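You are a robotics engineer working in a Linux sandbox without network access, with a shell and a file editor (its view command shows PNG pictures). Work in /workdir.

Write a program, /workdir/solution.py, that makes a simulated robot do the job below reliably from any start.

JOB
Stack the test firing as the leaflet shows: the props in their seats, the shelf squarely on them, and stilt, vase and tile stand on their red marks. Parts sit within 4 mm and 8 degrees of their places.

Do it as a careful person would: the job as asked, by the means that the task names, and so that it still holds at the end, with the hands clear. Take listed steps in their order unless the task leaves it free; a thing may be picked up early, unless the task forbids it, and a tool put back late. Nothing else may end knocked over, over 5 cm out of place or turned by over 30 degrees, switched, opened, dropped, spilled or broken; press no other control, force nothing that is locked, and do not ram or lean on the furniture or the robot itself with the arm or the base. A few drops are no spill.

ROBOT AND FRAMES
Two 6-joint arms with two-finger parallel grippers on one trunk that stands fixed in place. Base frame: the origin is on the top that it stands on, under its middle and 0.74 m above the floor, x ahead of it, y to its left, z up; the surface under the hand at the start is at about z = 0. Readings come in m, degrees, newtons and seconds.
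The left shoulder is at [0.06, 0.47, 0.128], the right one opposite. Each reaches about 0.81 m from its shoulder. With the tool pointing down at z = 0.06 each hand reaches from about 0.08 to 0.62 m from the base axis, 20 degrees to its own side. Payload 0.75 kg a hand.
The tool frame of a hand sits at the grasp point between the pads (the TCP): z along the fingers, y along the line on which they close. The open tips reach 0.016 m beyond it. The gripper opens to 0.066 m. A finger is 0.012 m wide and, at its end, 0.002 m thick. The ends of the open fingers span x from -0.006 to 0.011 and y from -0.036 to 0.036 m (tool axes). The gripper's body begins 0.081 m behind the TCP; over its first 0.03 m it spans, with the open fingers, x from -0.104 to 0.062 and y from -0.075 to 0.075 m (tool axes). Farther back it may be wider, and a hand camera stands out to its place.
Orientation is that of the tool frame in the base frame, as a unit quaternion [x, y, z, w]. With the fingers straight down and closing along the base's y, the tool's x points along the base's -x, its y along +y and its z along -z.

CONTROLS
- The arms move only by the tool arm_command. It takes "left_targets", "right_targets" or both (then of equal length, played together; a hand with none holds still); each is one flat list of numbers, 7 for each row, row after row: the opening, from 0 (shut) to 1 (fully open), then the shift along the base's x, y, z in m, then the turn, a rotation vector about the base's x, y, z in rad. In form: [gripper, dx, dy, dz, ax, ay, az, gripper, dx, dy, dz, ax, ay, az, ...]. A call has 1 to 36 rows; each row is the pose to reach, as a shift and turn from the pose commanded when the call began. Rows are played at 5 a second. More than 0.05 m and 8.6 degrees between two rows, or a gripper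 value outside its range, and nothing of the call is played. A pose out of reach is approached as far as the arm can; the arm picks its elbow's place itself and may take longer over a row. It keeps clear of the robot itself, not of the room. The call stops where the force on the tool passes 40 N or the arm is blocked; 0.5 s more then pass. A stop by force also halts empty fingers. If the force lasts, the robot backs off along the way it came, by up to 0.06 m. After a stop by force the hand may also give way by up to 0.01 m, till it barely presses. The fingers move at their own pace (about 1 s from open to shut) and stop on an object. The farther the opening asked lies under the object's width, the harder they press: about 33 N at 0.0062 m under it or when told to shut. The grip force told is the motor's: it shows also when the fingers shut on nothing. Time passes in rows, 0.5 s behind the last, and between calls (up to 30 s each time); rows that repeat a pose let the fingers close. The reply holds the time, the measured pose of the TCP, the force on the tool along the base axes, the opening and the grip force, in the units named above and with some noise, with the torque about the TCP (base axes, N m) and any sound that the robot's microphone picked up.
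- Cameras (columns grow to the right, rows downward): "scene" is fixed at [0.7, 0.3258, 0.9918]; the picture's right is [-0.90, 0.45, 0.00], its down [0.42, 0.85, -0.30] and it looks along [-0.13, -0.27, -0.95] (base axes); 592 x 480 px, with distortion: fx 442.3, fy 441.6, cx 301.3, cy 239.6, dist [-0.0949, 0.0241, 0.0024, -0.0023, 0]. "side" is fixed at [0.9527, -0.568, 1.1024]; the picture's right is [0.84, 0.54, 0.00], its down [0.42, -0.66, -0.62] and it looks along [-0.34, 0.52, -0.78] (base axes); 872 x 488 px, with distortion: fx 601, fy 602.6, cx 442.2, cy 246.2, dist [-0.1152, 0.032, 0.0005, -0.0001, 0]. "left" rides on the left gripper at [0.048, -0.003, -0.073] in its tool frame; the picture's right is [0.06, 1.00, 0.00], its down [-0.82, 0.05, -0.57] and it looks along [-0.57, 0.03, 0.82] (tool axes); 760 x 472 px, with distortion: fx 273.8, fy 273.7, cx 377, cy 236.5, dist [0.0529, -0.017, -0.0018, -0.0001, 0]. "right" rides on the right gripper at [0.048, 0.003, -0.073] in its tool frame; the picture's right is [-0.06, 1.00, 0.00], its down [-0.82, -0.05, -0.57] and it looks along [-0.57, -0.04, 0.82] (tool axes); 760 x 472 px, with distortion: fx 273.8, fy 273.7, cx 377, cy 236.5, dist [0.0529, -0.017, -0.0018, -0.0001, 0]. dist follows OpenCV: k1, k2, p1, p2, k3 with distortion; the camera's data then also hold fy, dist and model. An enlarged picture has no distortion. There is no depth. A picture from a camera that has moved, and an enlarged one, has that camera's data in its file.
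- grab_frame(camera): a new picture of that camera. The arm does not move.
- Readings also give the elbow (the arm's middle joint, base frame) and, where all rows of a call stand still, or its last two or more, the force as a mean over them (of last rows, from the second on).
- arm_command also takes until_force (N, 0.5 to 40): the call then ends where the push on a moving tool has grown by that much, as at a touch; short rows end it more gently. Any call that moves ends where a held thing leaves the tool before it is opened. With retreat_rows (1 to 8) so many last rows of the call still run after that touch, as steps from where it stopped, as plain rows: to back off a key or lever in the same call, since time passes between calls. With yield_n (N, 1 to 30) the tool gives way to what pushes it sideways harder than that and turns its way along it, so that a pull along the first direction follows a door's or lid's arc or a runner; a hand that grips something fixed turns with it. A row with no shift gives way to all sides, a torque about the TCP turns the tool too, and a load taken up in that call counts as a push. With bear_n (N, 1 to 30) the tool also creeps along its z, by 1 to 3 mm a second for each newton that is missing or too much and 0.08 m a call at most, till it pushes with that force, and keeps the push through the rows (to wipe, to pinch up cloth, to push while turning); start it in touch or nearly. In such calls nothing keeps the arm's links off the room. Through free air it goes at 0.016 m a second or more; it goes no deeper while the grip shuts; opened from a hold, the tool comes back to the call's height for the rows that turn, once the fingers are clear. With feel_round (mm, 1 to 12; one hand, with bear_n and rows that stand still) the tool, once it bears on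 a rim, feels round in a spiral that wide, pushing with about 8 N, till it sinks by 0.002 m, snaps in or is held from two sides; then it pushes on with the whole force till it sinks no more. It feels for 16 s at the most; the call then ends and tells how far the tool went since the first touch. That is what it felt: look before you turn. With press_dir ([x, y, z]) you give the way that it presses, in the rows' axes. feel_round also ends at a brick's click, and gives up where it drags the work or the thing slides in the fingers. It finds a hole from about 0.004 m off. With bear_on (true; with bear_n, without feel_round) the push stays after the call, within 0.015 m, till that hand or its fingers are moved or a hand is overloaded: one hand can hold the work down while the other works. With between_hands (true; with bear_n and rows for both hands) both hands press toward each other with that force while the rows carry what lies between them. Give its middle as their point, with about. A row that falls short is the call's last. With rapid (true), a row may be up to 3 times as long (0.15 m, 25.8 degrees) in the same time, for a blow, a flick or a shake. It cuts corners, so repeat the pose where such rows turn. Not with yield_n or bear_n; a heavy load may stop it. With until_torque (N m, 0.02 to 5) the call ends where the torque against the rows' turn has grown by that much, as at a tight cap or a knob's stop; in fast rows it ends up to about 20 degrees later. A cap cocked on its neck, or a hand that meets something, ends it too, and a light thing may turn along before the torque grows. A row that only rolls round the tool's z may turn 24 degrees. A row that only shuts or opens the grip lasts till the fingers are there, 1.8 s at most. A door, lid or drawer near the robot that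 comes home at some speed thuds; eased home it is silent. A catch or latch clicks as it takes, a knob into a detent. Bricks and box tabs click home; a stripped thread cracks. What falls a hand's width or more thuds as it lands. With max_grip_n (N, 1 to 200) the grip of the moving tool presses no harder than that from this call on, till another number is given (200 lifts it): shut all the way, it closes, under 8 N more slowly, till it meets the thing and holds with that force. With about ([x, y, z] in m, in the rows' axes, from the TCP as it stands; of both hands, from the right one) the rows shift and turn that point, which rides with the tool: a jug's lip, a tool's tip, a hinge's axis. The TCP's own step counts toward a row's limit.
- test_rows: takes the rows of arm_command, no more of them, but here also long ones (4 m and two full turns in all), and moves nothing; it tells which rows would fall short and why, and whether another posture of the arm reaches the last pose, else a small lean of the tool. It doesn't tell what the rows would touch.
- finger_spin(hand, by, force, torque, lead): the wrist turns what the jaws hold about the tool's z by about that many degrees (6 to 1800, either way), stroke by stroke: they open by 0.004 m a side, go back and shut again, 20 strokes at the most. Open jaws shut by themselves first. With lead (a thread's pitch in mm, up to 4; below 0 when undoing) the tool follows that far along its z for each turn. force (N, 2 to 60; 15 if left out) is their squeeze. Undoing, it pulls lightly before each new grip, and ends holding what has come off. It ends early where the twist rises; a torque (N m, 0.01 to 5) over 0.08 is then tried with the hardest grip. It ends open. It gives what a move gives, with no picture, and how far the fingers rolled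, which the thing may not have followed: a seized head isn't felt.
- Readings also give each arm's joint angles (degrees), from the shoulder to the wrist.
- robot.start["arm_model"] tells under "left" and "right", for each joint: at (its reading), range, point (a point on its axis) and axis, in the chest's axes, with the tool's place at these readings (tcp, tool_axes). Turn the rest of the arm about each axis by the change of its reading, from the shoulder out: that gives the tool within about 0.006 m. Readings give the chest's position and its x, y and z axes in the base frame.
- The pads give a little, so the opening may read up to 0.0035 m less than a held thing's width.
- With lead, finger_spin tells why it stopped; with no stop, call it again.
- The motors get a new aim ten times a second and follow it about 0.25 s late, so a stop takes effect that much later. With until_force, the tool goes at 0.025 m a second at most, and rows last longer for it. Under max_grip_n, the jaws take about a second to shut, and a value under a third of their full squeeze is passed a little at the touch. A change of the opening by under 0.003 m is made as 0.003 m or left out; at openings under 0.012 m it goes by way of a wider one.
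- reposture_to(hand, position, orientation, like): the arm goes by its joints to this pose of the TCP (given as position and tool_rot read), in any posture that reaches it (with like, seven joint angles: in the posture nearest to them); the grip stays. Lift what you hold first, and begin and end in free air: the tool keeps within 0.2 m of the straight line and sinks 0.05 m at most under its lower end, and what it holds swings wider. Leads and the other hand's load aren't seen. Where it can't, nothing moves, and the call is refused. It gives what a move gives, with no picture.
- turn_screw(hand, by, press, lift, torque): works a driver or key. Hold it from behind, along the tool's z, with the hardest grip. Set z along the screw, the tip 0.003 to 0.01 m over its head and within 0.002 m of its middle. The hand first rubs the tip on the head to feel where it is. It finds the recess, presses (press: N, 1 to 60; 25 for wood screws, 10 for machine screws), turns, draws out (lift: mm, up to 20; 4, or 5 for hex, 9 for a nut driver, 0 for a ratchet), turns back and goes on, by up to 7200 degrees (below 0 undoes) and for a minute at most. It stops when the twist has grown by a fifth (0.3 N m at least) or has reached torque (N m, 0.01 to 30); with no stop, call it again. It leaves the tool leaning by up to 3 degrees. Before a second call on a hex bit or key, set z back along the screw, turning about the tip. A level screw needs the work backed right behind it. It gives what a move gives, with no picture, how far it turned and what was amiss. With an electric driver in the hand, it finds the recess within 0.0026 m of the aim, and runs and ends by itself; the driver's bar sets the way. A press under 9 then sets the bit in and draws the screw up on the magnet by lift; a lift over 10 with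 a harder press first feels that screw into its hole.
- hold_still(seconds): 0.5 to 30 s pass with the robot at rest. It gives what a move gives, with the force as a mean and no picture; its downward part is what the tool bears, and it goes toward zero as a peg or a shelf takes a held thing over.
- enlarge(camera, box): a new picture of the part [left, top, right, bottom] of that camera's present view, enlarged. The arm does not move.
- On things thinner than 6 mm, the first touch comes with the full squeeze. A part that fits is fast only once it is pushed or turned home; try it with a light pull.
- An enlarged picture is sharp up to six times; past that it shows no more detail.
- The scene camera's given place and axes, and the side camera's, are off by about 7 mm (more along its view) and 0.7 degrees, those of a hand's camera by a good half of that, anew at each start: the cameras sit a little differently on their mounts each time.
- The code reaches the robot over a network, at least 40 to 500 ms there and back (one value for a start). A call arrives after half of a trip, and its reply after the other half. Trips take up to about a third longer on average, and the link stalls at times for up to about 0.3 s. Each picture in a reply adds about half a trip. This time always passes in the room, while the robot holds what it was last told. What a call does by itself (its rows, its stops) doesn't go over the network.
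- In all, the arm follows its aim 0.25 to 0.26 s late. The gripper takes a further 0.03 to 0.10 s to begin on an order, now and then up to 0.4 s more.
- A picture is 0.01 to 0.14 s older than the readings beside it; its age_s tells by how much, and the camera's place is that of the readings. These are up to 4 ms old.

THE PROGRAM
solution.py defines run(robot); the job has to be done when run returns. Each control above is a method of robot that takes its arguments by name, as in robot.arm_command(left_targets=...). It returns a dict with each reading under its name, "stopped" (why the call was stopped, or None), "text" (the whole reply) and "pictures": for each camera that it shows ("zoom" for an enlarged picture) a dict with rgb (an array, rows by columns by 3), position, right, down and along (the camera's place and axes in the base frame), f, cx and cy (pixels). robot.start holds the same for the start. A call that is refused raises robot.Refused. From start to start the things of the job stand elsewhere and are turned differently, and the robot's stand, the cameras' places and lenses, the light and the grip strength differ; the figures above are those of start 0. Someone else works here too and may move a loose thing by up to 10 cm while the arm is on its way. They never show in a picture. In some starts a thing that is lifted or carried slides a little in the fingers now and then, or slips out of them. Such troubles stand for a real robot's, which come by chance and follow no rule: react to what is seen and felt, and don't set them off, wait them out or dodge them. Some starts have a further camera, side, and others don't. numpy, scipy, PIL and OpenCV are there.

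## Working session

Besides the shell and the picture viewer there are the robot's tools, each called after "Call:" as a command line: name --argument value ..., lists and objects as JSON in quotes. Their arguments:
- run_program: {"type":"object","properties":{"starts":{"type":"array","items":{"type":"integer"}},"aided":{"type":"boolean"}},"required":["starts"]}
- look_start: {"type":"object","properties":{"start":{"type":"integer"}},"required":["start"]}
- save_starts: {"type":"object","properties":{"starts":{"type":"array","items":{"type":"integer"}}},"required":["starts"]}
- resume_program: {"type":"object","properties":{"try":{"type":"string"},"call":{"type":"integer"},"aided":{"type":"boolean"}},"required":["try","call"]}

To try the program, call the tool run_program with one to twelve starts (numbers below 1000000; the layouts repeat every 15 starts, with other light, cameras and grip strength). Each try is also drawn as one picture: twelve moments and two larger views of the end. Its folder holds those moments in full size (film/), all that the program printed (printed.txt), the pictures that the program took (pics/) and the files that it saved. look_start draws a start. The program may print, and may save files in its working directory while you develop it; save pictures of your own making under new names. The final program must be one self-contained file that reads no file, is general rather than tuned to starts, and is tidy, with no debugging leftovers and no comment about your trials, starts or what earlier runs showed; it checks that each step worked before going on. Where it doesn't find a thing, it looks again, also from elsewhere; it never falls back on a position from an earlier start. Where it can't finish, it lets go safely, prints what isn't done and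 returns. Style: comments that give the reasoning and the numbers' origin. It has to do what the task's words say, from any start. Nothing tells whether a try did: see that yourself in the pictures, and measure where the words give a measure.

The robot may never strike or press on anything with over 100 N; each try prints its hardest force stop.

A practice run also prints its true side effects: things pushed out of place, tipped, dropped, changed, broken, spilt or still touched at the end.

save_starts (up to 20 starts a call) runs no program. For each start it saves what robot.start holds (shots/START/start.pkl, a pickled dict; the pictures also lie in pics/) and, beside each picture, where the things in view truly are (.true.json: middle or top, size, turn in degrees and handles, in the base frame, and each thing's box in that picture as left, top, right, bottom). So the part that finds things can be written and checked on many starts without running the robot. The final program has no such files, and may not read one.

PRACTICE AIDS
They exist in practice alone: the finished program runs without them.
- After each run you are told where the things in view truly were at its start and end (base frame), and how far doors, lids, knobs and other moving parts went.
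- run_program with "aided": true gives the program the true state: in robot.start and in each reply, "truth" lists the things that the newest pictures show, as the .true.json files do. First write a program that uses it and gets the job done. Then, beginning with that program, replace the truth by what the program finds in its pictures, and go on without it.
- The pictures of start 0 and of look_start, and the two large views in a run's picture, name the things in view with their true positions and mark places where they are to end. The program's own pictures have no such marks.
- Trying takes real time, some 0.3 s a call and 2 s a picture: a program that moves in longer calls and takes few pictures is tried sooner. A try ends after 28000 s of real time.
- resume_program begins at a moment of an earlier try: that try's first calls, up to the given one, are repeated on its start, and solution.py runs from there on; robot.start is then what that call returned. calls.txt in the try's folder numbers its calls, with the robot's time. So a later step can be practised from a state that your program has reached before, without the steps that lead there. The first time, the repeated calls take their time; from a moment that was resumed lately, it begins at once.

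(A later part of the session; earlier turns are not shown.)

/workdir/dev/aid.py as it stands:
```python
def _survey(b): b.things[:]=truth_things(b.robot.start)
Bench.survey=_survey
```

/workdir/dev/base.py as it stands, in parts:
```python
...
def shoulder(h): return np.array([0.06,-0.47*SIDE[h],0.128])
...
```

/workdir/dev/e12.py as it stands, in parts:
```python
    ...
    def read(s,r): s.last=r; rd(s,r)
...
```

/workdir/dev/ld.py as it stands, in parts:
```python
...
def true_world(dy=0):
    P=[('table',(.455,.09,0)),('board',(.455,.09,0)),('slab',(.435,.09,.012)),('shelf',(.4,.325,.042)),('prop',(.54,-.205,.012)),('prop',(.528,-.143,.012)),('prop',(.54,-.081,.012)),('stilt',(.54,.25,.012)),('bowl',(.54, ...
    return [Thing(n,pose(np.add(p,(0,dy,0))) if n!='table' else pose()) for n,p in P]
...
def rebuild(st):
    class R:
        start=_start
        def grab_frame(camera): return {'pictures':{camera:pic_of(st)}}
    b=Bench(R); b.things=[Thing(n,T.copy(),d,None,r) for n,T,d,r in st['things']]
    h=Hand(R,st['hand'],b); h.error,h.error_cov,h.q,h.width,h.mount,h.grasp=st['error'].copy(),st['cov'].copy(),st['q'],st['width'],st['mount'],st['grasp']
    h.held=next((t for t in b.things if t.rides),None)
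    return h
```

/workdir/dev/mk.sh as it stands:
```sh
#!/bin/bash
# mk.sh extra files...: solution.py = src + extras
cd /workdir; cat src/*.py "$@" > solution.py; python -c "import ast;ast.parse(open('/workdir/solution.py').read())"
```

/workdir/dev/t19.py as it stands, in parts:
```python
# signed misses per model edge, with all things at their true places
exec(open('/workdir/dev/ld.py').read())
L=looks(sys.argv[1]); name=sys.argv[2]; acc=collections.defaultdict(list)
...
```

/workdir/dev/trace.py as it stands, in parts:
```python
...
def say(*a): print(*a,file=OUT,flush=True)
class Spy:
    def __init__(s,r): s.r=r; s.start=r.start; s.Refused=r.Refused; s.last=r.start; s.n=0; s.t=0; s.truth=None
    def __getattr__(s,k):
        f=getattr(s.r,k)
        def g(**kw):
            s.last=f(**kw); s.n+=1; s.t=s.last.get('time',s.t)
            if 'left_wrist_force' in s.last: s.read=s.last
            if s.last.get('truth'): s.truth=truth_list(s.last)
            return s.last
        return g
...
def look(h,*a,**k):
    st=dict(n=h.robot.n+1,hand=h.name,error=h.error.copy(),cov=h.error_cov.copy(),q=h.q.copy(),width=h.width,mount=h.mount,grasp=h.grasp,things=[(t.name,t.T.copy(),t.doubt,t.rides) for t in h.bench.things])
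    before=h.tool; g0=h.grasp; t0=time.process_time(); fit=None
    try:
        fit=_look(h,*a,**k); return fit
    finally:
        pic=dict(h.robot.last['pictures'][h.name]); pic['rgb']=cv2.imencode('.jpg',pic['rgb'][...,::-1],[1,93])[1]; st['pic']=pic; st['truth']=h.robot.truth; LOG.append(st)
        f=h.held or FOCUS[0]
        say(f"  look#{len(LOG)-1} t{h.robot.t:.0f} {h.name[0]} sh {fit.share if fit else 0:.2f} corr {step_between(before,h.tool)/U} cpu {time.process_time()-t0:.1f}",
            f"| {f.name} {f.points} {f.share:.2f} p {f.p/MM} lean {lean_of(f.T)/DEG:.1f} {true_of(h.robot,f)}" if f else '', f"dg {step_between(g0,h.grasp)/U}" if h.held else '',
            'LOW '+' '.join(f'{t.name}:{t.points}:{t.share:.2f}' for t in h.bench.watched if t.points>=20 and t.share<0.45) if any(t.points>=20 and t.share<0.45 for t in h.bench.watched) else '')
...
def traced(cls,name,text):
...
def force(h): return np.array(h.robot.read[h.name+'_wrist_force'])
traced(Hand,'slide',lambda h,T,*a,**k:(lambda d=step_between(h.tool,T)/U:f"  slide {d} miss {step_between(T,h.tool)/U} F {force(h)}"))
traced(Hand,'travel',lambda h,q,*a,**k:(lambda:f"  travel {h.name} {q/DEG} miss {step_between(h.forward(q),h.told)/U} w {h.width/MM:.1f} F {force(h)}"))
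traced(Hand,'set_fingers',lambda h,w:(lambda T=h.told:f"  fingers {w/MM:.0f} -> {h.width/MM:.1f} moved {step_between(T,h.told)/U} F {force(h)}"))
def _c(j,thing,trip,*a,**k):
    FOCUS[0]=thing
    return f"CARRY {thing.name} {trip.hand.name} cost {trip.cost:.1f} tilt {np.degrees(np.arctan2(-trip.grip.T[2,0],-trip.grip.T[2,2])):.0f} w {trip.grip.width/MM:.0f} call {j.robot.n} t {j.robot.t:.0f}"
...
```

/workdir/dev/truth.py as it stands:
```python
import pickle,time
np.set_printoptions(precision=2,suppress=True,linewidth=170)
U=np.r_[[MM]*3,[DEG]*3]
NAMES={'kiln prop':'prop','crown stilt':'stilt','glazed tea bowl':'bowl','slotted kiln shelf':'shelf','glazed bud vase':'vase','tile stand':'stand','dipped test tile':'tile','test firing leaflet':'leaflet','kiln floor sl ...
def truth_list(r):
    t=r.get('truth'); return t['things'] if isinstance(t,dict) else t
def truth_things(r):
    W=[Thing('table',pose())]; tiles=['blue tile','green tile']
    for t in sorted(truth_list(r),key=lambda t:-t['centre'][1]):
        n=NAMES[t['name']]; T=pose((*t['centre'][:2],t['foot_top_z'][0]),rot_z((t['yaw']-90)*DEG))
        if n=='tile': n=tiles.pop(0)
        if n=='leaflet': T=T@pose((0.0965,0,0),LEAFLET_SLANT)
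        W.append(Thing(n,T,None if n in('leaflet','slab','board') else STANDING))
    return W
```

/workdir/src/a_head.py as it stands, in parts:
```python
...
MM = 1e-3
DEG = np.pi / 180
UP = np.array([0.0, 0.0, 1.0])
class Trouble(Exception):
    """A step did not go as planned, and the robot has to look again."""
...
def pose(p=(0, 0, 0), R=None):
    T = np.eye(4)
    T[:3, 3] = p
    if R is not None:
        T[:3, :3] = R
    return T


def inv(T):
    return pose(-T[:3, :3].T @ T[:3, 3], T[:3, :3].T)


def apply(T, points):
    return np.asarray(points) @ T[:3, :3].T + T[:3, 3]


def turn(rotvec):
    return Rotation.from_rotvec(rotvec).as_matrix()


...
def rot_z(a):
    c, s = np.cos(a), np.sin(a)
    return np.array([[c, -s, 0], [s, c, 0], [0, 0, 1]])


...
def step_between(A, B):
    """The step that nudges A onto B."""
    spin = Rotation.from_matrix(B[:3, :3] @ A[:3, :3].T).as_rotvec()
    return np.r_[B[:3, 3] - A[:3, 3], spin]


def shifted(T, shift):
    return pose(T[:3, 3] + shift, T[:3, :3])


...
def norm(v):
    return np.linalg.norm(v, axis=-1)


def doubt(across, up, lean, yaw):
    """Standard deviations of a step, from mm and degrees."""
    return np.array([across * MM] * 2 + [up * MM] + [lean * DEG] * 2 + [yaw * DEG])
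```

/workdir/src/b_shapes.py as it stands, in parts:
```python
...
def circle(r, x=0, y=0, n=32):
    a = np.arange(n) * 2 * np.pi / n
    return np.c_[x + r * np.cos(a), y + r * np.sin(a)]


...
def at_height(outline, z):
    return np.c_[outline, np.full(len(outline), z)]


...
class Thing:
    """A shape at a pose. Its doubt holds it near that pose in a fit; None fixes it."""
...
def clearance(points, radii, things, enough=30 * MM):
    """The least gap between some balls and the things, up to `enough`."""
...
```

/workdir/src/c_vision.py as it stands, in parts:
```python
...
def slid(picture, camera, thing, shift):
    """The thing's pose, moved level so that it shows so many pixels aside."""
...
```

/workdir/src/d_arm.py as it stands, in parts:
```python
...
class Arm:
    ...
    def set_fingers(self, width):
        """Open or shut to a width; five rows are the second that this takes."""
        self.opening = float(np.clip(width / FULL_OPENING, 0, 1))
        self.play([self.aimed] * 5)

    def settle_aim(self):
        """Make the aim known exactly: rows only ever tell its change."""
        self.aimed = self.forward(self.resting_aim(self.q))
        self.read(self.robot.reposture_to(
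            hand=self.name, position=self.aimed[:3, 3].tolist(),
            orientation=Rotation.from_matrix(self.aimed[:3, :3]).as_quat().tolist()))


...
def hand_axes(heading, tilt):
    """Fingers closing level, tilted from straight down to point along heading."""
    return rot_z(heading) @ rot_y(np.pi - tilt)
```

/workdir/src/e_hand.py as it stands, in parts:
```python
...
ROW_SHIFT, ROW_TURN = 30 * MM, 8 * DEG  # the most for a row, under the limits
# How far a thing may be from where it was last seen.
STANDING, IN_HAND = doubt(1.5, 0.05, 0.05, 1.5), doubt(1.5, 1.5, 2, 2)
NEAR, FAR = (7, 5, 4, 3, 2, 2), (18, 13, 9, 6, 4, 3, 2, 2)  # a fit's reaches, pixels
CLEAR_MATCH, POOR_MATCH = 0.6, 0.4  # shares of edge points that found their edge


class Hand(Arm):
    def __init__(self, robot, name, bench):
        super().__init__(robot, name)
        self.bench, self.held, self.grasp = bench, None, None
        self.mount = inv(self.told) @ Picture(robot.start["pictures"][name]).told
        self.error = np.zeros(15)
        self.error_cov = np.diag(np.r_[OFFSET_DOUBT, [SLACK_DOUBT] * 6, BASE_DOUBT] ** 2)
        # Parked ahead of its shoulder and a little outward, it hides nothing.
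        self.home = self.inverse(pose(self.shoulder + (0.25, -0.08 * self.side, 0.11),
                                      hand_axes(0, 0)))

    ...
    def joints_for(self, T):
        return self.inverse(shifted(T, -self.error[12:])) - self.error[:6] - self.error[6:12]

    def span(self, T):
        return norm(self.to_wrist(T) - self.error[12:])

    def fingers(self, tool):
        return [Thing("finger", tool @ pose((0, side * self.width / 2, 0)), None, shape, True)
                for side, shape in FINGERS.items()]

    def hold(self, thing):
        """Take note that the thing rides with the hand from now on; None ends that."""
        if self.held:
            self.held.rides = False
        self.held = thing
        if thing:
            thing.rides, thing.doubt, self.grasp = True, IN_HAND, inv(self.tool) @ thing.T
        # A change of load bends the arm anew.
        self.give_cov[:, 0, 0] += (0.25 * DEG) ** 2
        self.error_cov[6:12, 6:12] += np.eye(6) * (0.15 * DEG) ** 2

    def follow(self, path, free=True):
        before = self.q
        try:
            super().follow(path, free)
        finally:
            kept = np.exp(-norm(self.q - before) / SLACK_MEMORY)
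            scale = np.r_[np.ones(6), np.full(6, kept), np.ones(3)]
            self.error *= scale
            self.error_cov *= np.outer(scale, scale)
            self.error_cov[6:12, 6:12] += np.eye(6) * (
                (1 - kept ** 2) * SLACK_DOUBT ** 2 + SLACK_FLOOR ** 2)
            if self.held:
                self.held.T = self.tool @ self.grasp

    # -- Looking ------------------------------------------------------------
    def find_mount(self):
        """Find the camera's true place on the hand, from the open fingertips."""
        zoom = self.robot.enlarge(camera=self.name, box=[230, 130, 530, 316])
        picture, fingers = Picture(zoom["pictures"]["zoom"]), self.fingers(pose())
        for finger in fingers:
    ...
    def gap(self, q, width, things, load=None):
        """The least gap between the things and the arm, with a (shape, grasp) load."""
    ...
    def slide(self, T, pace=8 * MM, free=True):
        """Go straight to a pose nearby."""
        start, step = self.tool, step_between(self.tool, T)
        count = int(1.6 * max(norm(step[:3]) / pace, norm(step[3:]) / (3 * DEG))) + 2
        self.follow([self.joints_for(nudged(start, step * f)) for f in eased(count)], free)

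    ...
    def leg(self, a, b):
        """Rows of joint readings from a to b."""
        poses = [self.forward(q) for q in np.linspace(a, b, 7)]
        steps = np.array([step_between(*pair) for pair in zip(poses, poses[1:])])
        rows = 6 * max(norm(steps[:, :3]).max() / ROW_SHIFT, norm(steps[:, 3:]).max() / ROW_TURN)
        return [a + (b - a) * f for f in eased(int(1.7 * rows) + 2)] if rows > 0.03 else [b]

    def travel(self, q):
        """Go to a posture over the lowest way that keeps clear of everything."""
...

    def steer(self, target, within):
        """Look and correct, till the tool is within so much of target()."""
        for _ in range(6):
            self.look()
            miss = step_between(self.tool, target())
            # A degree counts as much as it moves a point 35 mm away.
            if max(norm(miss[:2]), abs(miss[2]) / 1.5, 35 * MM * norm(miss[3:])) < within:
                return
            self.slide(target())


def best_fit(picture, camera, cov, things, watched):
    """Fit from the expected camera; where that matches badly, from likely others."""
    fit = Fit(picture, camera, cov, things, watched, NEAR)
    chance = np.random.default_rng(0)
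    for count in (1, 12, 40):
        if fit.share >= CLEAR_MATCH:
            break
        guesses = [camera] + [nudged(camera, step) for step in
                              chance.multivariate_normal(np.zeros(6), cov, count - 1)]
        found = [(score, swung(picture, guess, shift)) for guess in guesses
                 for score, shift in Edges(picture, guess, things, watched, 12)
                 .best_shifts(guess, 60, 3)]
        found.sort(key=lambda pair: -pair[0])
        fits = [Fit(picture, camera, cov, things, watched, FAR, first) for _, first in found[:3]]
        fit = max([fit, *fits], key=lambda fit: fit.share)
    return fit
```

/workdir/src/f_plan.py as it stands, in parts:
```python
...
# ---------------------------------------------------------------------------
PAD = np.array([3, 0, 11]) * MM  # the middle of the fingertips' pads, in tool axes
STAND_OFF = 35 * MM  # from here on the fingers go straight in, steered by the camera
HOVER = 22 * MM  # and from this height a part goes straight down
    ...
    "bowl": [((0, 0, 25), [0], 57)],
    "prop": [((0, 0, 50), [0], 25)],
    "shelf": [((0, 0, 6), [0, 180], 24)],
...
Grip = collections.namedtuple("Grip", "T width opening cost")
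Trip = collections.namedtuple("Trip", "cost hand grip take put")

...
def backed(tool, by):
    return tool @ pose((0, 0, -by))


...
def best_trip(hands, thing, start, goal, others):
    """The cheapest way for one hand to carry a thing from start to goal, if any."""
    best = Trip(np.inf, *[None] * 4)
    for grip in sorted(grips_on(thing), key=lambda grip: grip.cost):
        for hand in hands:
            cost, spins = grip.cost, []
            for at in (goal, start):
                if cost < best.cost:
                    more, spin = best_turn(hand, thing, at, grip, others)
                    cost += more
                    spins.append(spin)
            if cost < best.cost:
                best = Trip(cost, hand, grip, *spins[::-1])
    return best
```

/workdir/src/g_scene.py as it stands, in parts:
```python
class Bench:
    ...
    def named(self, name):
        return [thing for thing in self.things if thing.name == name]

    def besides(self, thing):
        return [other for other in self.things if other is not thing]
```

View /workdir/v/a.png

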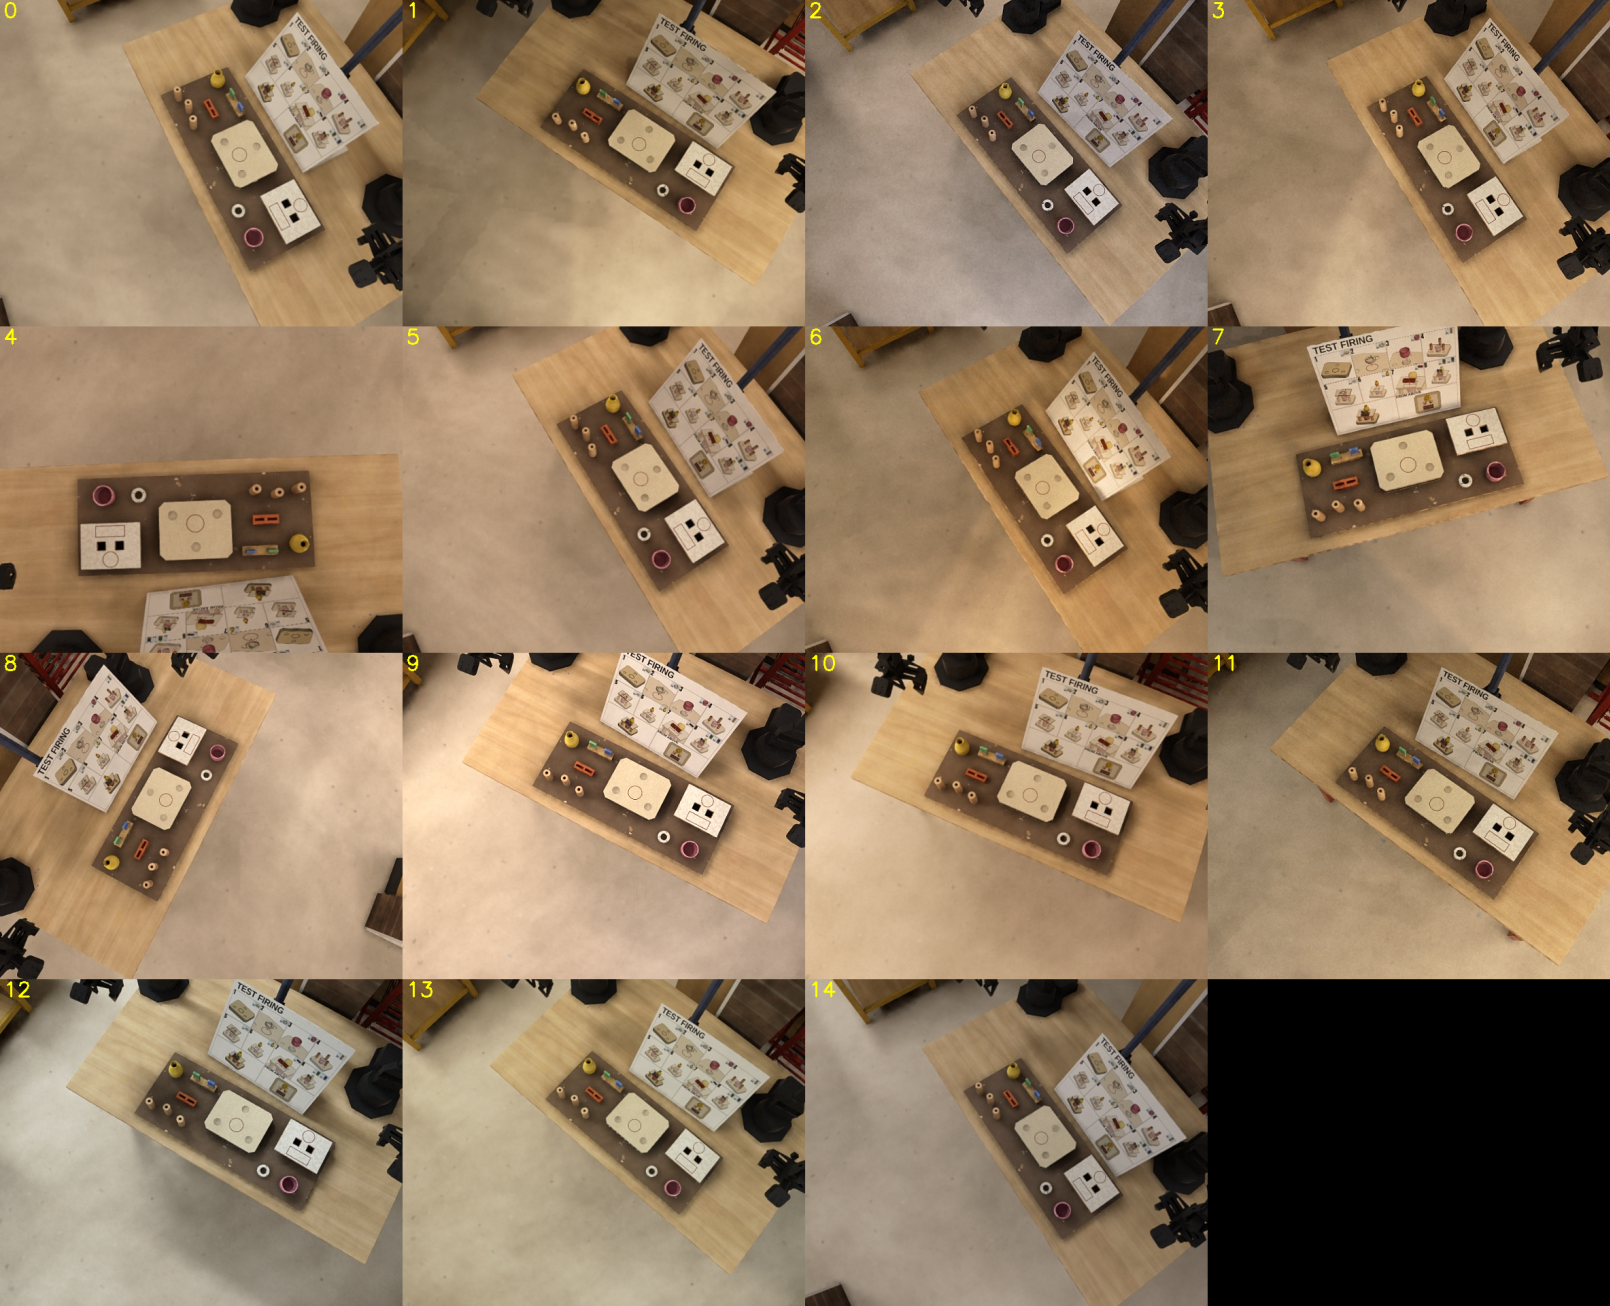

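```bash
cd /workdir; python - <<'E'
s=open('src/e_hand.py').read()
s=s.replace('''# How far a thing may be from where it was last seen.
STANDING, IN_HAND = doubt(1.5, 0.05, 0.05, 1.5), doubt(1.5, 1.5, 2, 2)
''','''# How far a thing may be from where it was: at rest, gripped, and after a slide.
STANDING, IN_HAND, SLID = doubt(1.5, 0.05, 0.05, 1.5), doubt(0.5, 0.5, 0.6, 0.6), doubt(4, 4, 8, 8)
''')
s=s.replace('''        self.bench, self.held, self.grasp = bench, None, None
''','''        self.bench, self.held = bench, None
        # The held thing's pose in tool axes: as last seen, and as it was gripped.
        self.grasp = self.gripped = None
''')
s=s.replace('''            thing.rides, thing.doubt, self.grasp = True, IN_HAND, inv(self.tool) @ thing.T
''','''            thing.rides, thing.doubt = True, IN_HAND
            self.grasp = self.gripped = inv(self.tool) @ thing.T
''')
s=s.replace('''        if self.held:
            self.held.T = tool @ self.grasp
        things = self.bench.things + self.fingers(tool)
''','''        if self.held:
            self.held.T = tool @ self.gripped
        things = self.bench.things + self.fingers(tool)
''')
s=s.replace('''        if self.held:
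            self.grasp = self.mount @ inv(fit.camera) @ fit.seen[self.held].T
            self.held.T = self.tool @ self.grasp
        return fit
''','''        if self.held:
            self.follow_load(fit)
        return fit

    def follow_load(self, fit):
        """Take the held thing's pose from a fit, or seek it where it may have slid.

        Fits start from the pose as gripped, since a faint bias would otherwise
        add up from look to look. Only a clear change replaces that pose.
        """
        load = fit.seen[self.held]
        if load.share < GOOD_MATCH:
            others = [twin for twin in fit.seen.values() if twin is not load]
            tool = fit.camera @ inv(self.mount)
            pad = apply(tool, PAD)
            for drop, swing in itertools.product((0, 6 * MM), (0, -10 * DEG, 10 * DEG)):
                T = pose(pad - drop * UP, turn(swing * tool[:3, 1])) @ shifted(fit.seen[self.held].T, -pad)
                guess = Thing(load.name, T, SLID)
                guess = Fit(fit.picture, fit.camera, FIXED, others + [guess], [guess], FAR).seen[guess]
                if guess.points * guess.share > load.points * (load.share + 0.1) and guess.share > load.share:
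                    load = guess
        self.held.points, self.held.share = load.points, load.share
        if load.in_sight:
            self.grasp = self.mount @ inv(fit.camera) @ load.T
            if size_of(step_between(self.gripped, self.grasp)) > 1.5 * MM:
                self.gripped = self.grasp
        self.held.T = self.tool @ self.grasp
''')
s=s.replace('''CLEAR_MATCH, POOR_MATCH = 0.6, 0.4  # shares of edge points that found their edge
''','''# Shares of edge points that found their edge.
GOOD_MATCH, CLEAR_MATCH, POOR_MATCH = 0.75, 0.6, 0.4
FIXED = np.diag(doubt(0.01, 0.01, 0.001, 0.001) ** 2)  # a camera's place that is known
PAD = np.array([3, 0, 11]) * MM  # the middle of the fingertips' pads, in tool axes


def size_of(step):
    """A step as one length. Height matters less, and a turn acts over 35 mm."""
    return max(norm(step[:2]), abs(step[2]) / 2, 35 * MM * norm(step[3:]))
''')
i=s.index('    def steer(self'); j=s.index('def best_fit')
s=s[:i]+'''    def close_in(self, T, within, point=pose(), pace=8 * MM):
        """Slide to a pose, again and again till a point of the tool is near enough.

        Every move ends some 0.7 mm off at random, which the readings show.
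        """
        for _ in range(5):
            if size_of(step_between(self.tool @ point, T @ point)) < within:
                return
            self.slide(T, pace)


'''+s[j:]
open('src/e_hand.py','w').write(s)

s=open('src/f_plan.py').read()
s=s.replace('''PAD = np.array([3, 0, 11]) * MM  # the middle of the fingertips' pads, in tool axes
''','')
s=s.replace('''    "prop": [((0, 0, 50), [0], 25)],''','''    "prop": [((0, 0, 44), [0], 25)],''')
s=s.replace('''Trip = collections.namedtuple("Trip", "cost hand grip take put")''','''Trip = collections.namedtuple("Trip", "cost thing hand grip take put")''')
s=s.replace('''    best = Trip(np.inf, *[None] * 4)''','''    best = Trip(np.inf, *[None] * 5)''').replace("best = Trip(cost, hand, grip, *spins[::-1])","best = Trip(cost, thing, hand, grip, *spins[::-1])")
s+='''def free_spots(thing, others):
    """Upright poses on the board and the slab that leave room round the thing."""
    reach = norm(thing.shape.points[:, :2]).max()
    spots = []
    for base in (other for other in others if other.name in ("board", "slab")):
        top = 12 * MM if base.name == "board" else 30 * MM
        half = base.shape.high[:2] - reach - 10 * MM
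        for x, y in itertools.product(*(np.arange(-h, h, 15 * MM) for h in half)):
            if base.name == "slab" and norm(np.array(SEATS)[:, :2] * MM - (x, y)).min() < reach + 20 * MM:
                continue
            T = base.T @ pose((x, y, top))
            above = apply(T, [(0, 0, reach + 21 * MM)])
            if clearance(apply(T, at_height(circle(reach + 15 * MM, n=12), 4 * MM)), 0, others) > 0 \\
                    and clearance(above, reach, others) > 20 * MM:
                spots.append(T)
    return spots


def best_relay(hands, thing, goal, others):
    """(cost, first trip, spot) for putting a thing down on its way, to take it anew."""
    def farthest(spot):
        return max(norm(spot[:2, 3] - hand.shoulder[:2]) for hand in hands)

    best = (np.inf, None, None)
    for spot in sorted(free_spots(thing, others), key=farthest)[:24:3]:
        first = best_trip(hands, thing, thing.T, spot, others)
        if first.cost < best[0]:
            cost = first.cost + best_trip(hands, thing, spot, goal, others).cost
            best = min(best, (cost, first, spot), key=lambda option: option[0])
    return best


'''
open('src/f_plan.py','w').write(s)
E
cat > src/h_job.py <<'E'
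# ---------------------------------------------------------------------------
# The job.
# ---------------------------------------------------------------------------
# A part, what bears it, its place there, and the depth of its recess in mm.
Step = collections.namedtuple("Step", "name bearer place depth")
# The seat that lies across the bowl from the props is filled first, while the
# other two still leave room for the hand; the same goes for the farther slot.
STEPS = [Step("stilt", "slab", STILT_MARK, 0),
         Step("bowl", "stilt", BOWL_REST, 0),
         *[Step("prop", "slab", SEATS[k], 4) for k in (2, 0, 1)],
         Step("shelf", "slab", SHELF_REST, 0),
         Step("vase", "shelf", VASE_MARK, 0),
         Step("stand", "shelf", STAND_MARK, 0),
         *[Step(name, "stand", SLOTS[name], 13) for name in ("green tile", "blue tile")]]
LET_GO = doubt(2, 1.5, 2.5, 2.5)
RELAY_COST = 1.0


class Job:
    def __init__(self, robot):
        self.robot, self.bench = robot, Bench(robot)
        self.hands = [Hand(robot, name, self.bench) for name in ("left", "right")]

    def goal(self, step):
        bearer = self.bench.named(step.bearer)[0]
        return bearer.T @ pose(np.array(step.place) * MM)

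    def begin(self):
        for hand in self.hands:
            hand.follow(hand.leg(hand.q, hand.home))
            hand.settle_aim()
            hand.find_mount()
        self.bench.survey()
        for hand in self.hands:
            self.get_bearings(hand)

    def get_bearings(self, hand):
        """Before a hand comes near anything, it learns its errors from well above."""
        board = self.bench.named("board")[0]
        x, y = board.p[0], hand.shoulder[1] / 2
        for place, tilt in (((x, y * 1.3, 0.21), -10), ((x + 0.04, y * 0.9, 0.17), 0)):
            hand.travel(hand.joints_for(pose(place, hand_axes(0, tilt * DEG))))
            hand.look()
        hand.travel(hand.home)

    def take(self, trip):
        hand, thing, grip = trip.hand, trip.thing, trip.grip

        def target(back):
            return backed(thing.T @ trip.take @ grip.T, back)

        def look():
            hand.look()
            if not thing.in_sight:
                raise Trouble(f"the {thing.name} is not where it was")

        hand.set_fingers(grip.opening)
        hand.travel(hand.joints_for(target(STAND_OFF)))
        look()
        hand.close_in(target(STAND_OFF), 3 * MM)
        hand.close_in(target(12 * MM), 2 * MM)
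        look()
        hand.close_in(target(0), 1.2 * MM)
        hand.set_fingers(0)
        # The pads give, so a held thing reads up to 3.5 mm under its width.
        if not -5 * MM < hand.width - grip.width < 3 * MM:
            raise Trouble(f"the fingers missed the {thing.name}")
        # It still stands level, which fixes its pose in the fingers best.
        look()
        hand.hold(thing)
        hand.slide(shifted(hand.tool, HOVER * UP), free=False)
        look()

    def put(self, trip, goal, depth):
        hand, thing = trip.hand, trip.thing

        def target(height):
            return shifted(goal(), height * UP) @ inv(hand.grasp)

        def height():
            return thing.p[2] - goal()[2, 3]

        def sink(aim, enough):
            """Go down toward a height; tell whether the thing got low enough."""
            for more in (0, 1.5 * MM):
                hand.slide(target(aim - more), pace=4 * MM, free=False)
                if height() < enough:
                    return True
            return False

        hand.travel(hand.joints_for(target(HOVER)))
        hand.look()
        for _ in range(12):
            hand.close_in(target(depth + 5 * MM), 2 * MM, hand.grasp)
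            hand.look()
            hand.close_in(target(depth + 5 * MM), 1 * MM, hand.grasp)
            if not depth:
                sink(-2.5 * MM, 1 * MM)
                break
            if sink(depth - 4 * MM, depth - 2 * MM) and sink(-1.5 * MM, 1.5 * MM):
                break
        else:
            raise Trouble(f"the {thing.name} does not go in")
        hand.look()
        hand.set_fingers(trip.grip.opening)
        hand.hold(None)
        thing.doubt = LET_GO
        hand.slide(backed(hand.tool, STAND_OFF), free=False)
        hand.look()
        thing.doubt = STANDING

    def carry(self, trip, goal, depth):
        for hand in self.hands:
            if hand is not trip.hand and norm(hand.q - hand.home) > 0.1:
                hand.travel(hand.home)
        self.take(trip)
        self.put(trip, lambda: goal() @ trip.put @ inv(trip.take), depth)

    def do(self, step):
        things = [t for t in self.bench.named(step.name) if t not in self.placed]
        trips = [best_trip(self.hands, t, t.T, self.goal(step), self.bench.besides(t))
                 for t in things]
        trip = min(trips, key=lambda trip: trip.cost)
        if step.name == "prop" and trip.cost > RELAY_COST:
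            thing = min(things, key=lambda thing: norm(thing.p - self.goal(step)[:3, 3]))
            cost, first, spot = best_relay(self.hands, thing, self.goal(step), self.bench.besides(thing))
            if cost + RELAY_COST < trip.cost:
                self.carry(first, lambda: spot, 0)
                return self.do(step)
        self.carry(trip, lambda: self.goal(step), step.depth * MM)
        self.placed.append(trip.thing)

    def run(self):
        self.placed = []
        self.begin()
        for step in STEPS:
            self.do(step)
        for hand in self.hands:
            hand.travel(hand.home)


def run(robot):
    Job(robot).run()
E
python - <<'E'
s=open('/workdir/dev/trace.py').read()
s=s.replace("def _c(j,thing,trip,*a,**k):\n    FOCUS[0]=thing","def _c(j,trip,*a,**k):\n    thing=FOCUS[0]=trip.thing")
s=s.replace("grasp=h.grasp,things","grasp=h.grasp,gripped=h.gripped,things")
s=s.replace("""traced(Hand,'slide',lambda h,T,*a,**k:(lambda d=step_between(h.tool,T)/U:f"  slide {d} miss {step_between(T,h.tool)/U} F {force(h)}"))""",
"""traced(Hand,'slide',lambda h,T,*a,**k:(lambda d=step_between(h.tool,T)/U,g=h.grasp if h.held else pose():f"  slide {d[:3].round(1)} miss {(step_between(T@g,h.tool@g)/U).round(1)} Fz {force(h)[2]}"))""")
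s=s.replace("            if s.last.get('truth'): s.truth=truth_list(s.last)\n","""            if s.last.get('truth'): s.truth=truth_list(s.last); s.watch()
            if s.last.get('stopped'): say('STOPPED',s.last['text'][:300])
""")
s=s.replace("    def __getattr__(s,k):","""    def watch(s):
        old=s.__dict__.setdefault('old',{})
        for n in {t['name'] for t in s.truth}:
            now=[t for t in s.truth if t['name']==n]; seen=old.setdefault(n,[])
            for t in now:
                c=np.array(t['centre'])
                if not seen or min(norm(c-x) for x in seen)>0.003:
                    if seen and not (FOCUS[0] and FOCUS[0].rides and NAMES[n]==FOCUS[0].name.split()[-1]): say(f"  TRUE-MOVE {n} {c} yaw {t['yaw']} tilt {t['tilt']} t {s.t:.0f}")
                    seen.append(c)
    def __getattr__(s,k):""")
open('/workdir/dev/trace.py','w').write(s)
s=open('/workdir/dev/ld.py').read()
s=s.replace("    h.held=next(","    h.gripped=st.get('gripped',h.grasp)\n    h.held=next(")
open('/workdir/dev/ld.py','w').write(s)
E
cat > dev/t10.py <<'E'
exec(open('/workdir/dev/ld.py').read())
class R: start=_start
class B: pass
LF=pickle.load(open('/workdir/dev/leaflets.pkl','rb'))
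def leaflet(cx,cy,yaw): return Thing('leaflet',pose((cx,cy,0),rot_z(yaw*DEG))@pose((0.0965,0,0),LEAFLET_SLANT))
hands=[Hand(R,n,B) for n in('left','right')]
def show(tr,t,start,goal,others):
    s=''
    for at,sp in ((start,tr.take),(goal,tr.put)):
        T=at@sp@tr.grip.T; q=tr.hand.joints_for(T)
        s+=f' | hd {np.degrees(np.arctan2(-T[0,1],T[1,1])):.0f} sp {tr.hand.span(T):.3f} gap {tr.hand.gap(q,tr.grip.opening,others)/MM:.0f}'
    print(t.name,tr.hand.name,round(tr.cost,1),'tilt',round(np.degrees(np.arctan2(-tr.grip.T[2,0],-tr.grip.T[2,2]))),'w',round(tr.grip.width/MM),s)
for st in map(int,sys.argv[1:]):
    W=true_world(-0.1*(st==10))+[leaflet(*LF[st])]; N={t.name:t for t in W}; props=[t for t in W if t.name=='prop']
    print('---',st)
    for t,b,o in [(N['stilt'],'slab',STILT_MARK),(N['bowl'],'stilt',BOWL_REST),(props[2],'slab',SEATS[2]),(props[1],'slab',SEATS[0]),(props[0],'slab',SEATS[1]),(N['shelf'],'slab',SHELF_REST),(N['vase'],'shelf',VASE_MARK),(N['stand'],'shelf',STAND_MARK),(N['green tile'],'stand',SLOTS['green tile']),(N['blue tile'],'stand',SLOTS['blue tile'])]:
        goal=N[b].T@pose(np.array(o)*MM); t0=time.process_time()
        others=[x for x in W if x is not t]
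        tr=best_trip(hands,t,t.T,goal,others)
        if tr.hand: show(tr,t,t.T,goal,others)
        else: print(t.name,'NONE',round(time.process_time()-t0,1))
        if t.name=='prop' and tr.cost>1:
            c,first,spot=best_relay(hands,t,goal,others); print('  relay',round(c,1),spot[:3,3],round(time.process_time()-t0,1))
            show(first,t,t.T,spot,others); show(best_trip(hands,t,spot,goal,others),t,spot,goal,others)
        t.T=goal
E
python dev/t10.py 0 14 10
```

```text
--- 0
stilt left 2.9 tilt 0 w 42  | hd -60 sp 0.540 gap 3 | hd 180 sp 0.560 gap 3
bowl left 0.0 tilt -10 w 57  | hd -0 sp 0.547 gap 19 | hd 70 sp 0.555 gap 24
prop left 1.4 tilt 50 w 25  | hd -40 sp 0.577 gap 23 | hd -120 sp 0.536 gap 30
  relay 0.2 [0.38 0.01 0.04] 1.3
prop right 0.2 tilt -20 w 25  | hd -120 sp 0.562 gap 17 | hd 180 sp 0.562 gap 26
prop left 0.0 tilt -10 w 25  | hd 70 sp 0.560 gap 30 | hd 50 sp 0.552 gap 28
prop right 0.4 tilt 30 w 25  | hd -0 sp 0.503 gap 17 | hd 60 sp 0.563 gap 11
prop right 0.4 tilt 30 w 25  | hd -0 sp 0.474 gap 30 | hd 50 sp 0.564 gap 12
shelf left 0.0 tilt 10 w 24  | hd -0 sp 0.362 gap 19 | hd -0 sp 0.544 gap 10
vase right 0.8 tilt 40 w 53  | hd -0 sp 0.338 gap 13 | hd 40 sp 0.556 gap 14
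stand right 4.4 tilt 50 w 26  | hd 90 sp 0.440 gap 4 | hd 90 sp 0.584 gap 4
green tile left 3.0 tilt 30 w 7  | hd -90 sp 0.584 gap 18 | hd -90 sp 0.530 gap 17
blue tile right 1.8 tilt 60 w 7  | hd 90 sp 0.387 gap 21 | hd 90 sp 0.566 gap 17
--- 14
stilt left 3.7 tilt -10 w 42  | hd 90 sp 0.522 gap 2 | hd 90 sp 0.536 gap 2
bowl left 0.0 tilt -10 w 57  | hd -0 sp 0.547 gap 19 | hd 100 sp 0.539 gap 12
prop NONE 0.2
  relay 0.4 [0.41 0.04 0.04] 3.2
prop right 0.3 tilt 20 w 25  | hd 40 sp 0.563 gap 15 | hd 60 sp 0.572 gap 30
prop left 0.1 tilt -10 w 25  | hd 150 sp 0.540 gap 9 | hd 50 sp 0.552 gap 16
prop right 0.4 tilt 30 w 25  | hd -0 sp 0.503 gap 17 | hd 60 sp 0.563 gap 11
prop right 0.4 tilt 30 w 25  | hd -0 sp 0.474 gap 30 | hd 50 sp 0.564 gap 12
shelf left 0.0 tilt 10 w 24  | hd -0 sp 0.362 gap 19 | hd -0 sp 0.544 gap 10
vase right 0.8 tilt 40 w 53  | hd -0 sp 0.338 gap 13 | hd 40 sp 0.556 gap 14
stand right 4.4 tilt 50 w 26  | hd 90 sp 0.440 gap 4 | hd 90 sp 0.584 gap 4
green tile right 4.5 tilt 70 w 7  | hd 90 sp 0.344 gap 15 | hd 90 sp 0.569 gap 15
blue tile right 1.8 tilt 60 w 7  | hd 90 sp 0.387 gap 21 | hd 90 sp 0.566 gap 17
--- 10
stilt left 4.4 tilt -20 w 42  | hd 105 sp 0.530 gap 2 | hd 105 sp 0.565 gap 2
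bowl left 0.3 tilt -20 w 57  | hd 60 sp 0.552 gap 19 | hd 110 sp 0.570 gap 24
prop right 1.0 tilt -30 w 25  | hd 140 sp 0.546 gap 24 | hd -110 sp 0.583 gap 16
prop right 0.0 tilt -10 w 25  | hd 90 sp 0.555 gap 30 | hd -170 sp 0.561 gap 30
prop right 0.1 tilt -10 w 25  | hd 60 sp 0.555 gap 30 | hd -110 sp 0.565 gap 17
shelf left 0.7 tilt 30 w 24  | hd -0 sp 0.356 gap 18 | hd -0 sp 0.576 gap 9
vase right 0.2 tilt -20 w 53  | hd -0 sp 0.446 gap 15 | hd -170 sp 0.557 gap 15
stand right 2.5 tilt -30 w 26  | hd -90 sp 0.432 gap 4 | hd -90 sp 0.572 gap 4
green tile right 0.9 tilt 40 w 7  | hd 90 sp 0.342 gap 21 | hd 90 sp 0.569 gap 17
blue tile right 0.6 tilt -30 w 7  | hd -90 sp 0.383 gap 21 | hd -90 sp 0.569 gap 17
```

```bash
cd /workdir; dev/mk.sh dev/truth.py dev/aid.py dev/trace.py
```

```text
(no output)
```

Call:
run_program --starts '[0,14,10]' --aided true

```text
start 0: the program ran to its end; ended at 897 s after 450 calls; force stops 0; side effects: firing tile0 is still touched; picture: runs/025_start0/film.png
truly, at the start (base frame, m): kiln prop middle [0.54, -0.205, 0.044], turned 90.0 degrees; kiln prop middle [0.528, -0.143, 0.044], turned 90.0 degrees; kiln prop middle [0.54, -0.081, 0.044], turned 90.0 degrees; crown stilt middle [0.54, 0.25, 0.019], turned 90.0 degrees; glazed tea bowl middle [0.54, 0.345, 0.03], turned 90.0 degrees; slotted kiln shelf middle [0.4, 0.325, 0.047], turned 90.0 degrees; glazed bud vase middle [0.385, -0.2, 0.047], turned 90.0 degrees; tile stand middle [0.457, -0.11, 0.021], turned 90.0 degrees; dipped test tile middle [0.37, -0.06, 0.042], turned 90.0 degrees; dipped test tile middle [0.37, -0.12, 0.042], turned 90.0 degrees; test firing leaflet middle [0.181, 0.025, 0.133], turned 89.0 degrees; kiln floor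 slab middle [0.435, 0.09, 0.027], turned 90.0 degrees; kiln ware board middle [0.455, 0.09, 0.021], turned 90.0 degrees
truly, at the end (base frame, m): kiln prop middle [0.478, 0.028, 0.07], turned 140.0 degrees; kiln prop middle [0.389, 0.09, 0.07], turned 150.0 degrees; kiln prop middle [0.477, 0.152, 0.07], turned 12.0 degrees; crown stilt middle [0.453, 0.089, 0.049], turned -30.0 degrees; glazed tea bowl middle [0.453, 0.088, 0.074], turned -110.0 degrees; slotted kiln shelf middle [0.436, 0.089, 0.107], turned 90.0 degrees; glazed bud vase middle [0.399, 0.09, 0.147], turned 130.0 degrees; tile stand middle [0.464, 0.101, 0.121], turned 90.0 degrees; dipped test tile middle [0.476, 0.072, 0.156], turned 94.0 degrees; dipped test tile middle [0.464, 0.119, 0.142], turned 91.0 degrees; kiln floor slab middle [0.435, 0.09, 0.027], turned 90.0 degrees; kiln ware board middle [0.455, 0.09, 0.021], turned 90.0 degrees; test firing leaflet middle [0.181, 0.025, 0.133], turned 89.0 degrees
Traceback (most recent call last):
  File "solution.py", line 1359, in g
    r=f(s,*a,**k)
  File "solution.py", line 1269, in carry
    self.put(trip, lambda: goal() @ trip.put @ inv(trip.take), depth)
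    ~~~~~~~~^^^^^^^^^^^^^^^^^^^^^^^^^^^^^^^^^^^^^^^^^^^^^^^^^^^^^^^^^
  File "solution.py", line 1359, in g
    r=f(s,*a,**k)
  File "solution.py", line 1255, in put
    raise Trouble(f"the {thing.name} does not go in")
<run_path>.Trouble: the blue tile does not go in
looks 113 real 534 cpu 42

start 14: the program ran to its end; ended at 73 s after 26 calls; force stops 0; side effects: firing stilt is still touched; picture: runs/025_start14/film.png
truly, at the start (base frame, m): kiln prop middle [0.54, -0.205, 0.044], turned 90.0 degrees; kiln prop middle [0.528, -0.143, 0.044], turned 90.0 degrees; kiln prop middle [0.54, -0.081, 0.044], turned 90.0 degrees; crown stilt middle [0.54, 0.25, 0.019], turned 90.0 degrees; glazed tea bowl middle [0.54, 0.345, 0.03], turned 90.0 degrees; slotted kiln shelf middle [0.4, 0.325, 0.047], turned 90.0 degrees; glazed bud vase middle [0.385, -0.2, 0.047], turned 90.0 degrees; tile stand middle [0.457, -0.11, 0.021], turned 90.0 degrees; dipped test tile middle [0.37, -0.06, 0.042], turned 90.0 degrees; dipped test tile middle [0.37, -0.12, 0.042], turned 90.0 degrees; test firing leaflet middle [0.193, 0.155, 0.133], turned 88.0 degrees; kiln floor slab middle [0.435, 0.09, 0.027], turned 90.0 degrees; kiln ware board middle [0.455, 0.09, 0.021], turned 90.0 degrees
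truly, at the end (base frame, m): kiln prop middle [0.54, -0.205, 0.044], turned 90.0 degrees; kiln prop middle [0.528, -0.143, 0.044], turned 90.0 degrees; kiln prop middle [0.54, -0.081, 0.044], turned 90.0 degrees; crown stilt middle [0.541, 0.249, 0.035], turned 90.0 degrees; glazed tea bowl middle [0.54, 0.345, 0.03], turned 90.0 degrees; slotted kiln shelf middle [0.4, 0.325, 0.047], turned 90.0 degrees; glazed bud vase middle [0.385, -0.2, 0.047], turned 90.0 degrees; tile stand middle [0.457, -0.11, 0.021], turned 90.0 degrees; dipped test tile middle [0.37, -0.06, 0.042], turned 90.0 degrees; dipped test tile middle [0.37, -0.12, 0.042], turned 90.0 degrees; kiln ware board middle [0.455, 0.09, 0.021], turned 90.0 degrees; kiln floor slab middle [0.435, 0.09, 0.027], turned 90.0 degrees; test firing leaflet middle [0.193, 0.155, 0.133], turned 88.0 degrees
Traceback (most recent call last):
  File "solution.py", line 1359, in g
    r=f(s,*a,**k)
  File "solution.py", line 1243, in put
    hand.travel(hand.joints_for(target(HOVER)))
    ~~~~~~~~~~~^^^^^^^^^^^^^^^^^^^^^^^^^^^^^^^^
  File "solution.py", line 1359, in g
    r=f(s,*a,**k)
  File "solution.py", line 979, in travel
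    raise Trouble(f"the {self.name} arm finds no clear way")
<run_path>.Trouble: the left arm finds no clear way
looks 8 real 32 cpu 7

start 10: the program ran to its end; ended at 792 s after 331 calls; force stops 0; side effects: firing tile0 is still touched; picture: runs/025_start10/film.png
truly, at the start (base frame, m): kiln prop middle [0.54, -0.305, 0.044], turned 90.0 degrees; kiln prop middle [0.528, -0.243, 0.044], turned 90.0 degrees; kiln prop middle [0.54, -0.181, 0.044], turned 90.0 degrees; crown stilt middle [0.54, 0.15, 0.019], turned 90.0 degrees; glazed tea bowl middle [0.54, 0.245, 0.03], turned 90.0 degrees; slotted kiln shelf middle [0.4, 0.225, 0.047], turned 90.0 degrees; glazed bud vase middle [0.385, -0.3, 0.047], turned 90.0 degrees; tile stand middle [0.457, -0.21, 0.021], turned 90.0 degrees; dipped test tile middle [0.37, -0.16, 0.042], turned 90.0 degrees; dipped test tile middle [0.37, -0.22, 0.042], turned 90.0 degrees; test firing leaflet middle [0.186, 0.094, 0.133], turned 92.0 degrees; kiln floor slab middle [0.435, -0.01, 0.027], turned 90.0 degrees; kiln ware board middle [0.455, -0.01, 0.021], turned 90.0 degrees
truly, at the end (base frame, m): kiln prop middle [0.477, -0.071, 0.07], turned -79.0 degrees; kiln prop middle [0.388, -0.01, 0.07], turned -170.0 degrees; kiln prop middle [0.477, 0.052, 0.07], turned -152.0 degrees; crown stilt middle [0.454, -0.01, 0.049], turned 90.0 degrees; glazed tea bowl middle [0.453, -0.009, 0.074], turned 140.0 degrees; slotted kiln shelf middle [0.436, -0.01, 0.107], turned 90.0 degrees; glazed bud vase middle [0.399, -0.011, 0.147], turned -77.0 degrees; tile stand middle [0.482, 0.0, 0.121], turned 84.0 degrees; dipped test tile middle [0.48, -0.018, 0.142], turned 83.0 degrees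; dipped test tile middle [0.484, 0.018, 0.142], turned 84.0 degrees; kiln floor slab middle [0.435, -0.01, 0.027], turned 90.0 degrees; kiln ware board middle [0.455, -0.01, 0.021], turned 90.0 degrees; test firing leaflet middle [0.186, 0.094, 0.133], turned 92.0 degrees
Traceback (most recent call last):
  File "solution.py", line 1359, in g
    r=f(s,*a,**k)
  File "solution.py", line 1269, in carry
    self.put(trip, lambda: goal() @ trip.put @ inv(trip.take), depth)
    ~~~~~~~~^^^^^^^^^^^^^^^^^^^^^^^^^^^^^^^^^^^^^^^^^^^^^^^^^^^^^^^^^
  File "solution.py", line 1359, in g
    r=f(s,*a,**k)
  File "solution.py", line 1255, in put
    raise Trouble(f"the {thing.name} does not go in")
<run_path>.Trouble: the blue tile does not go in
looks 93 real 421 cpu 33
```

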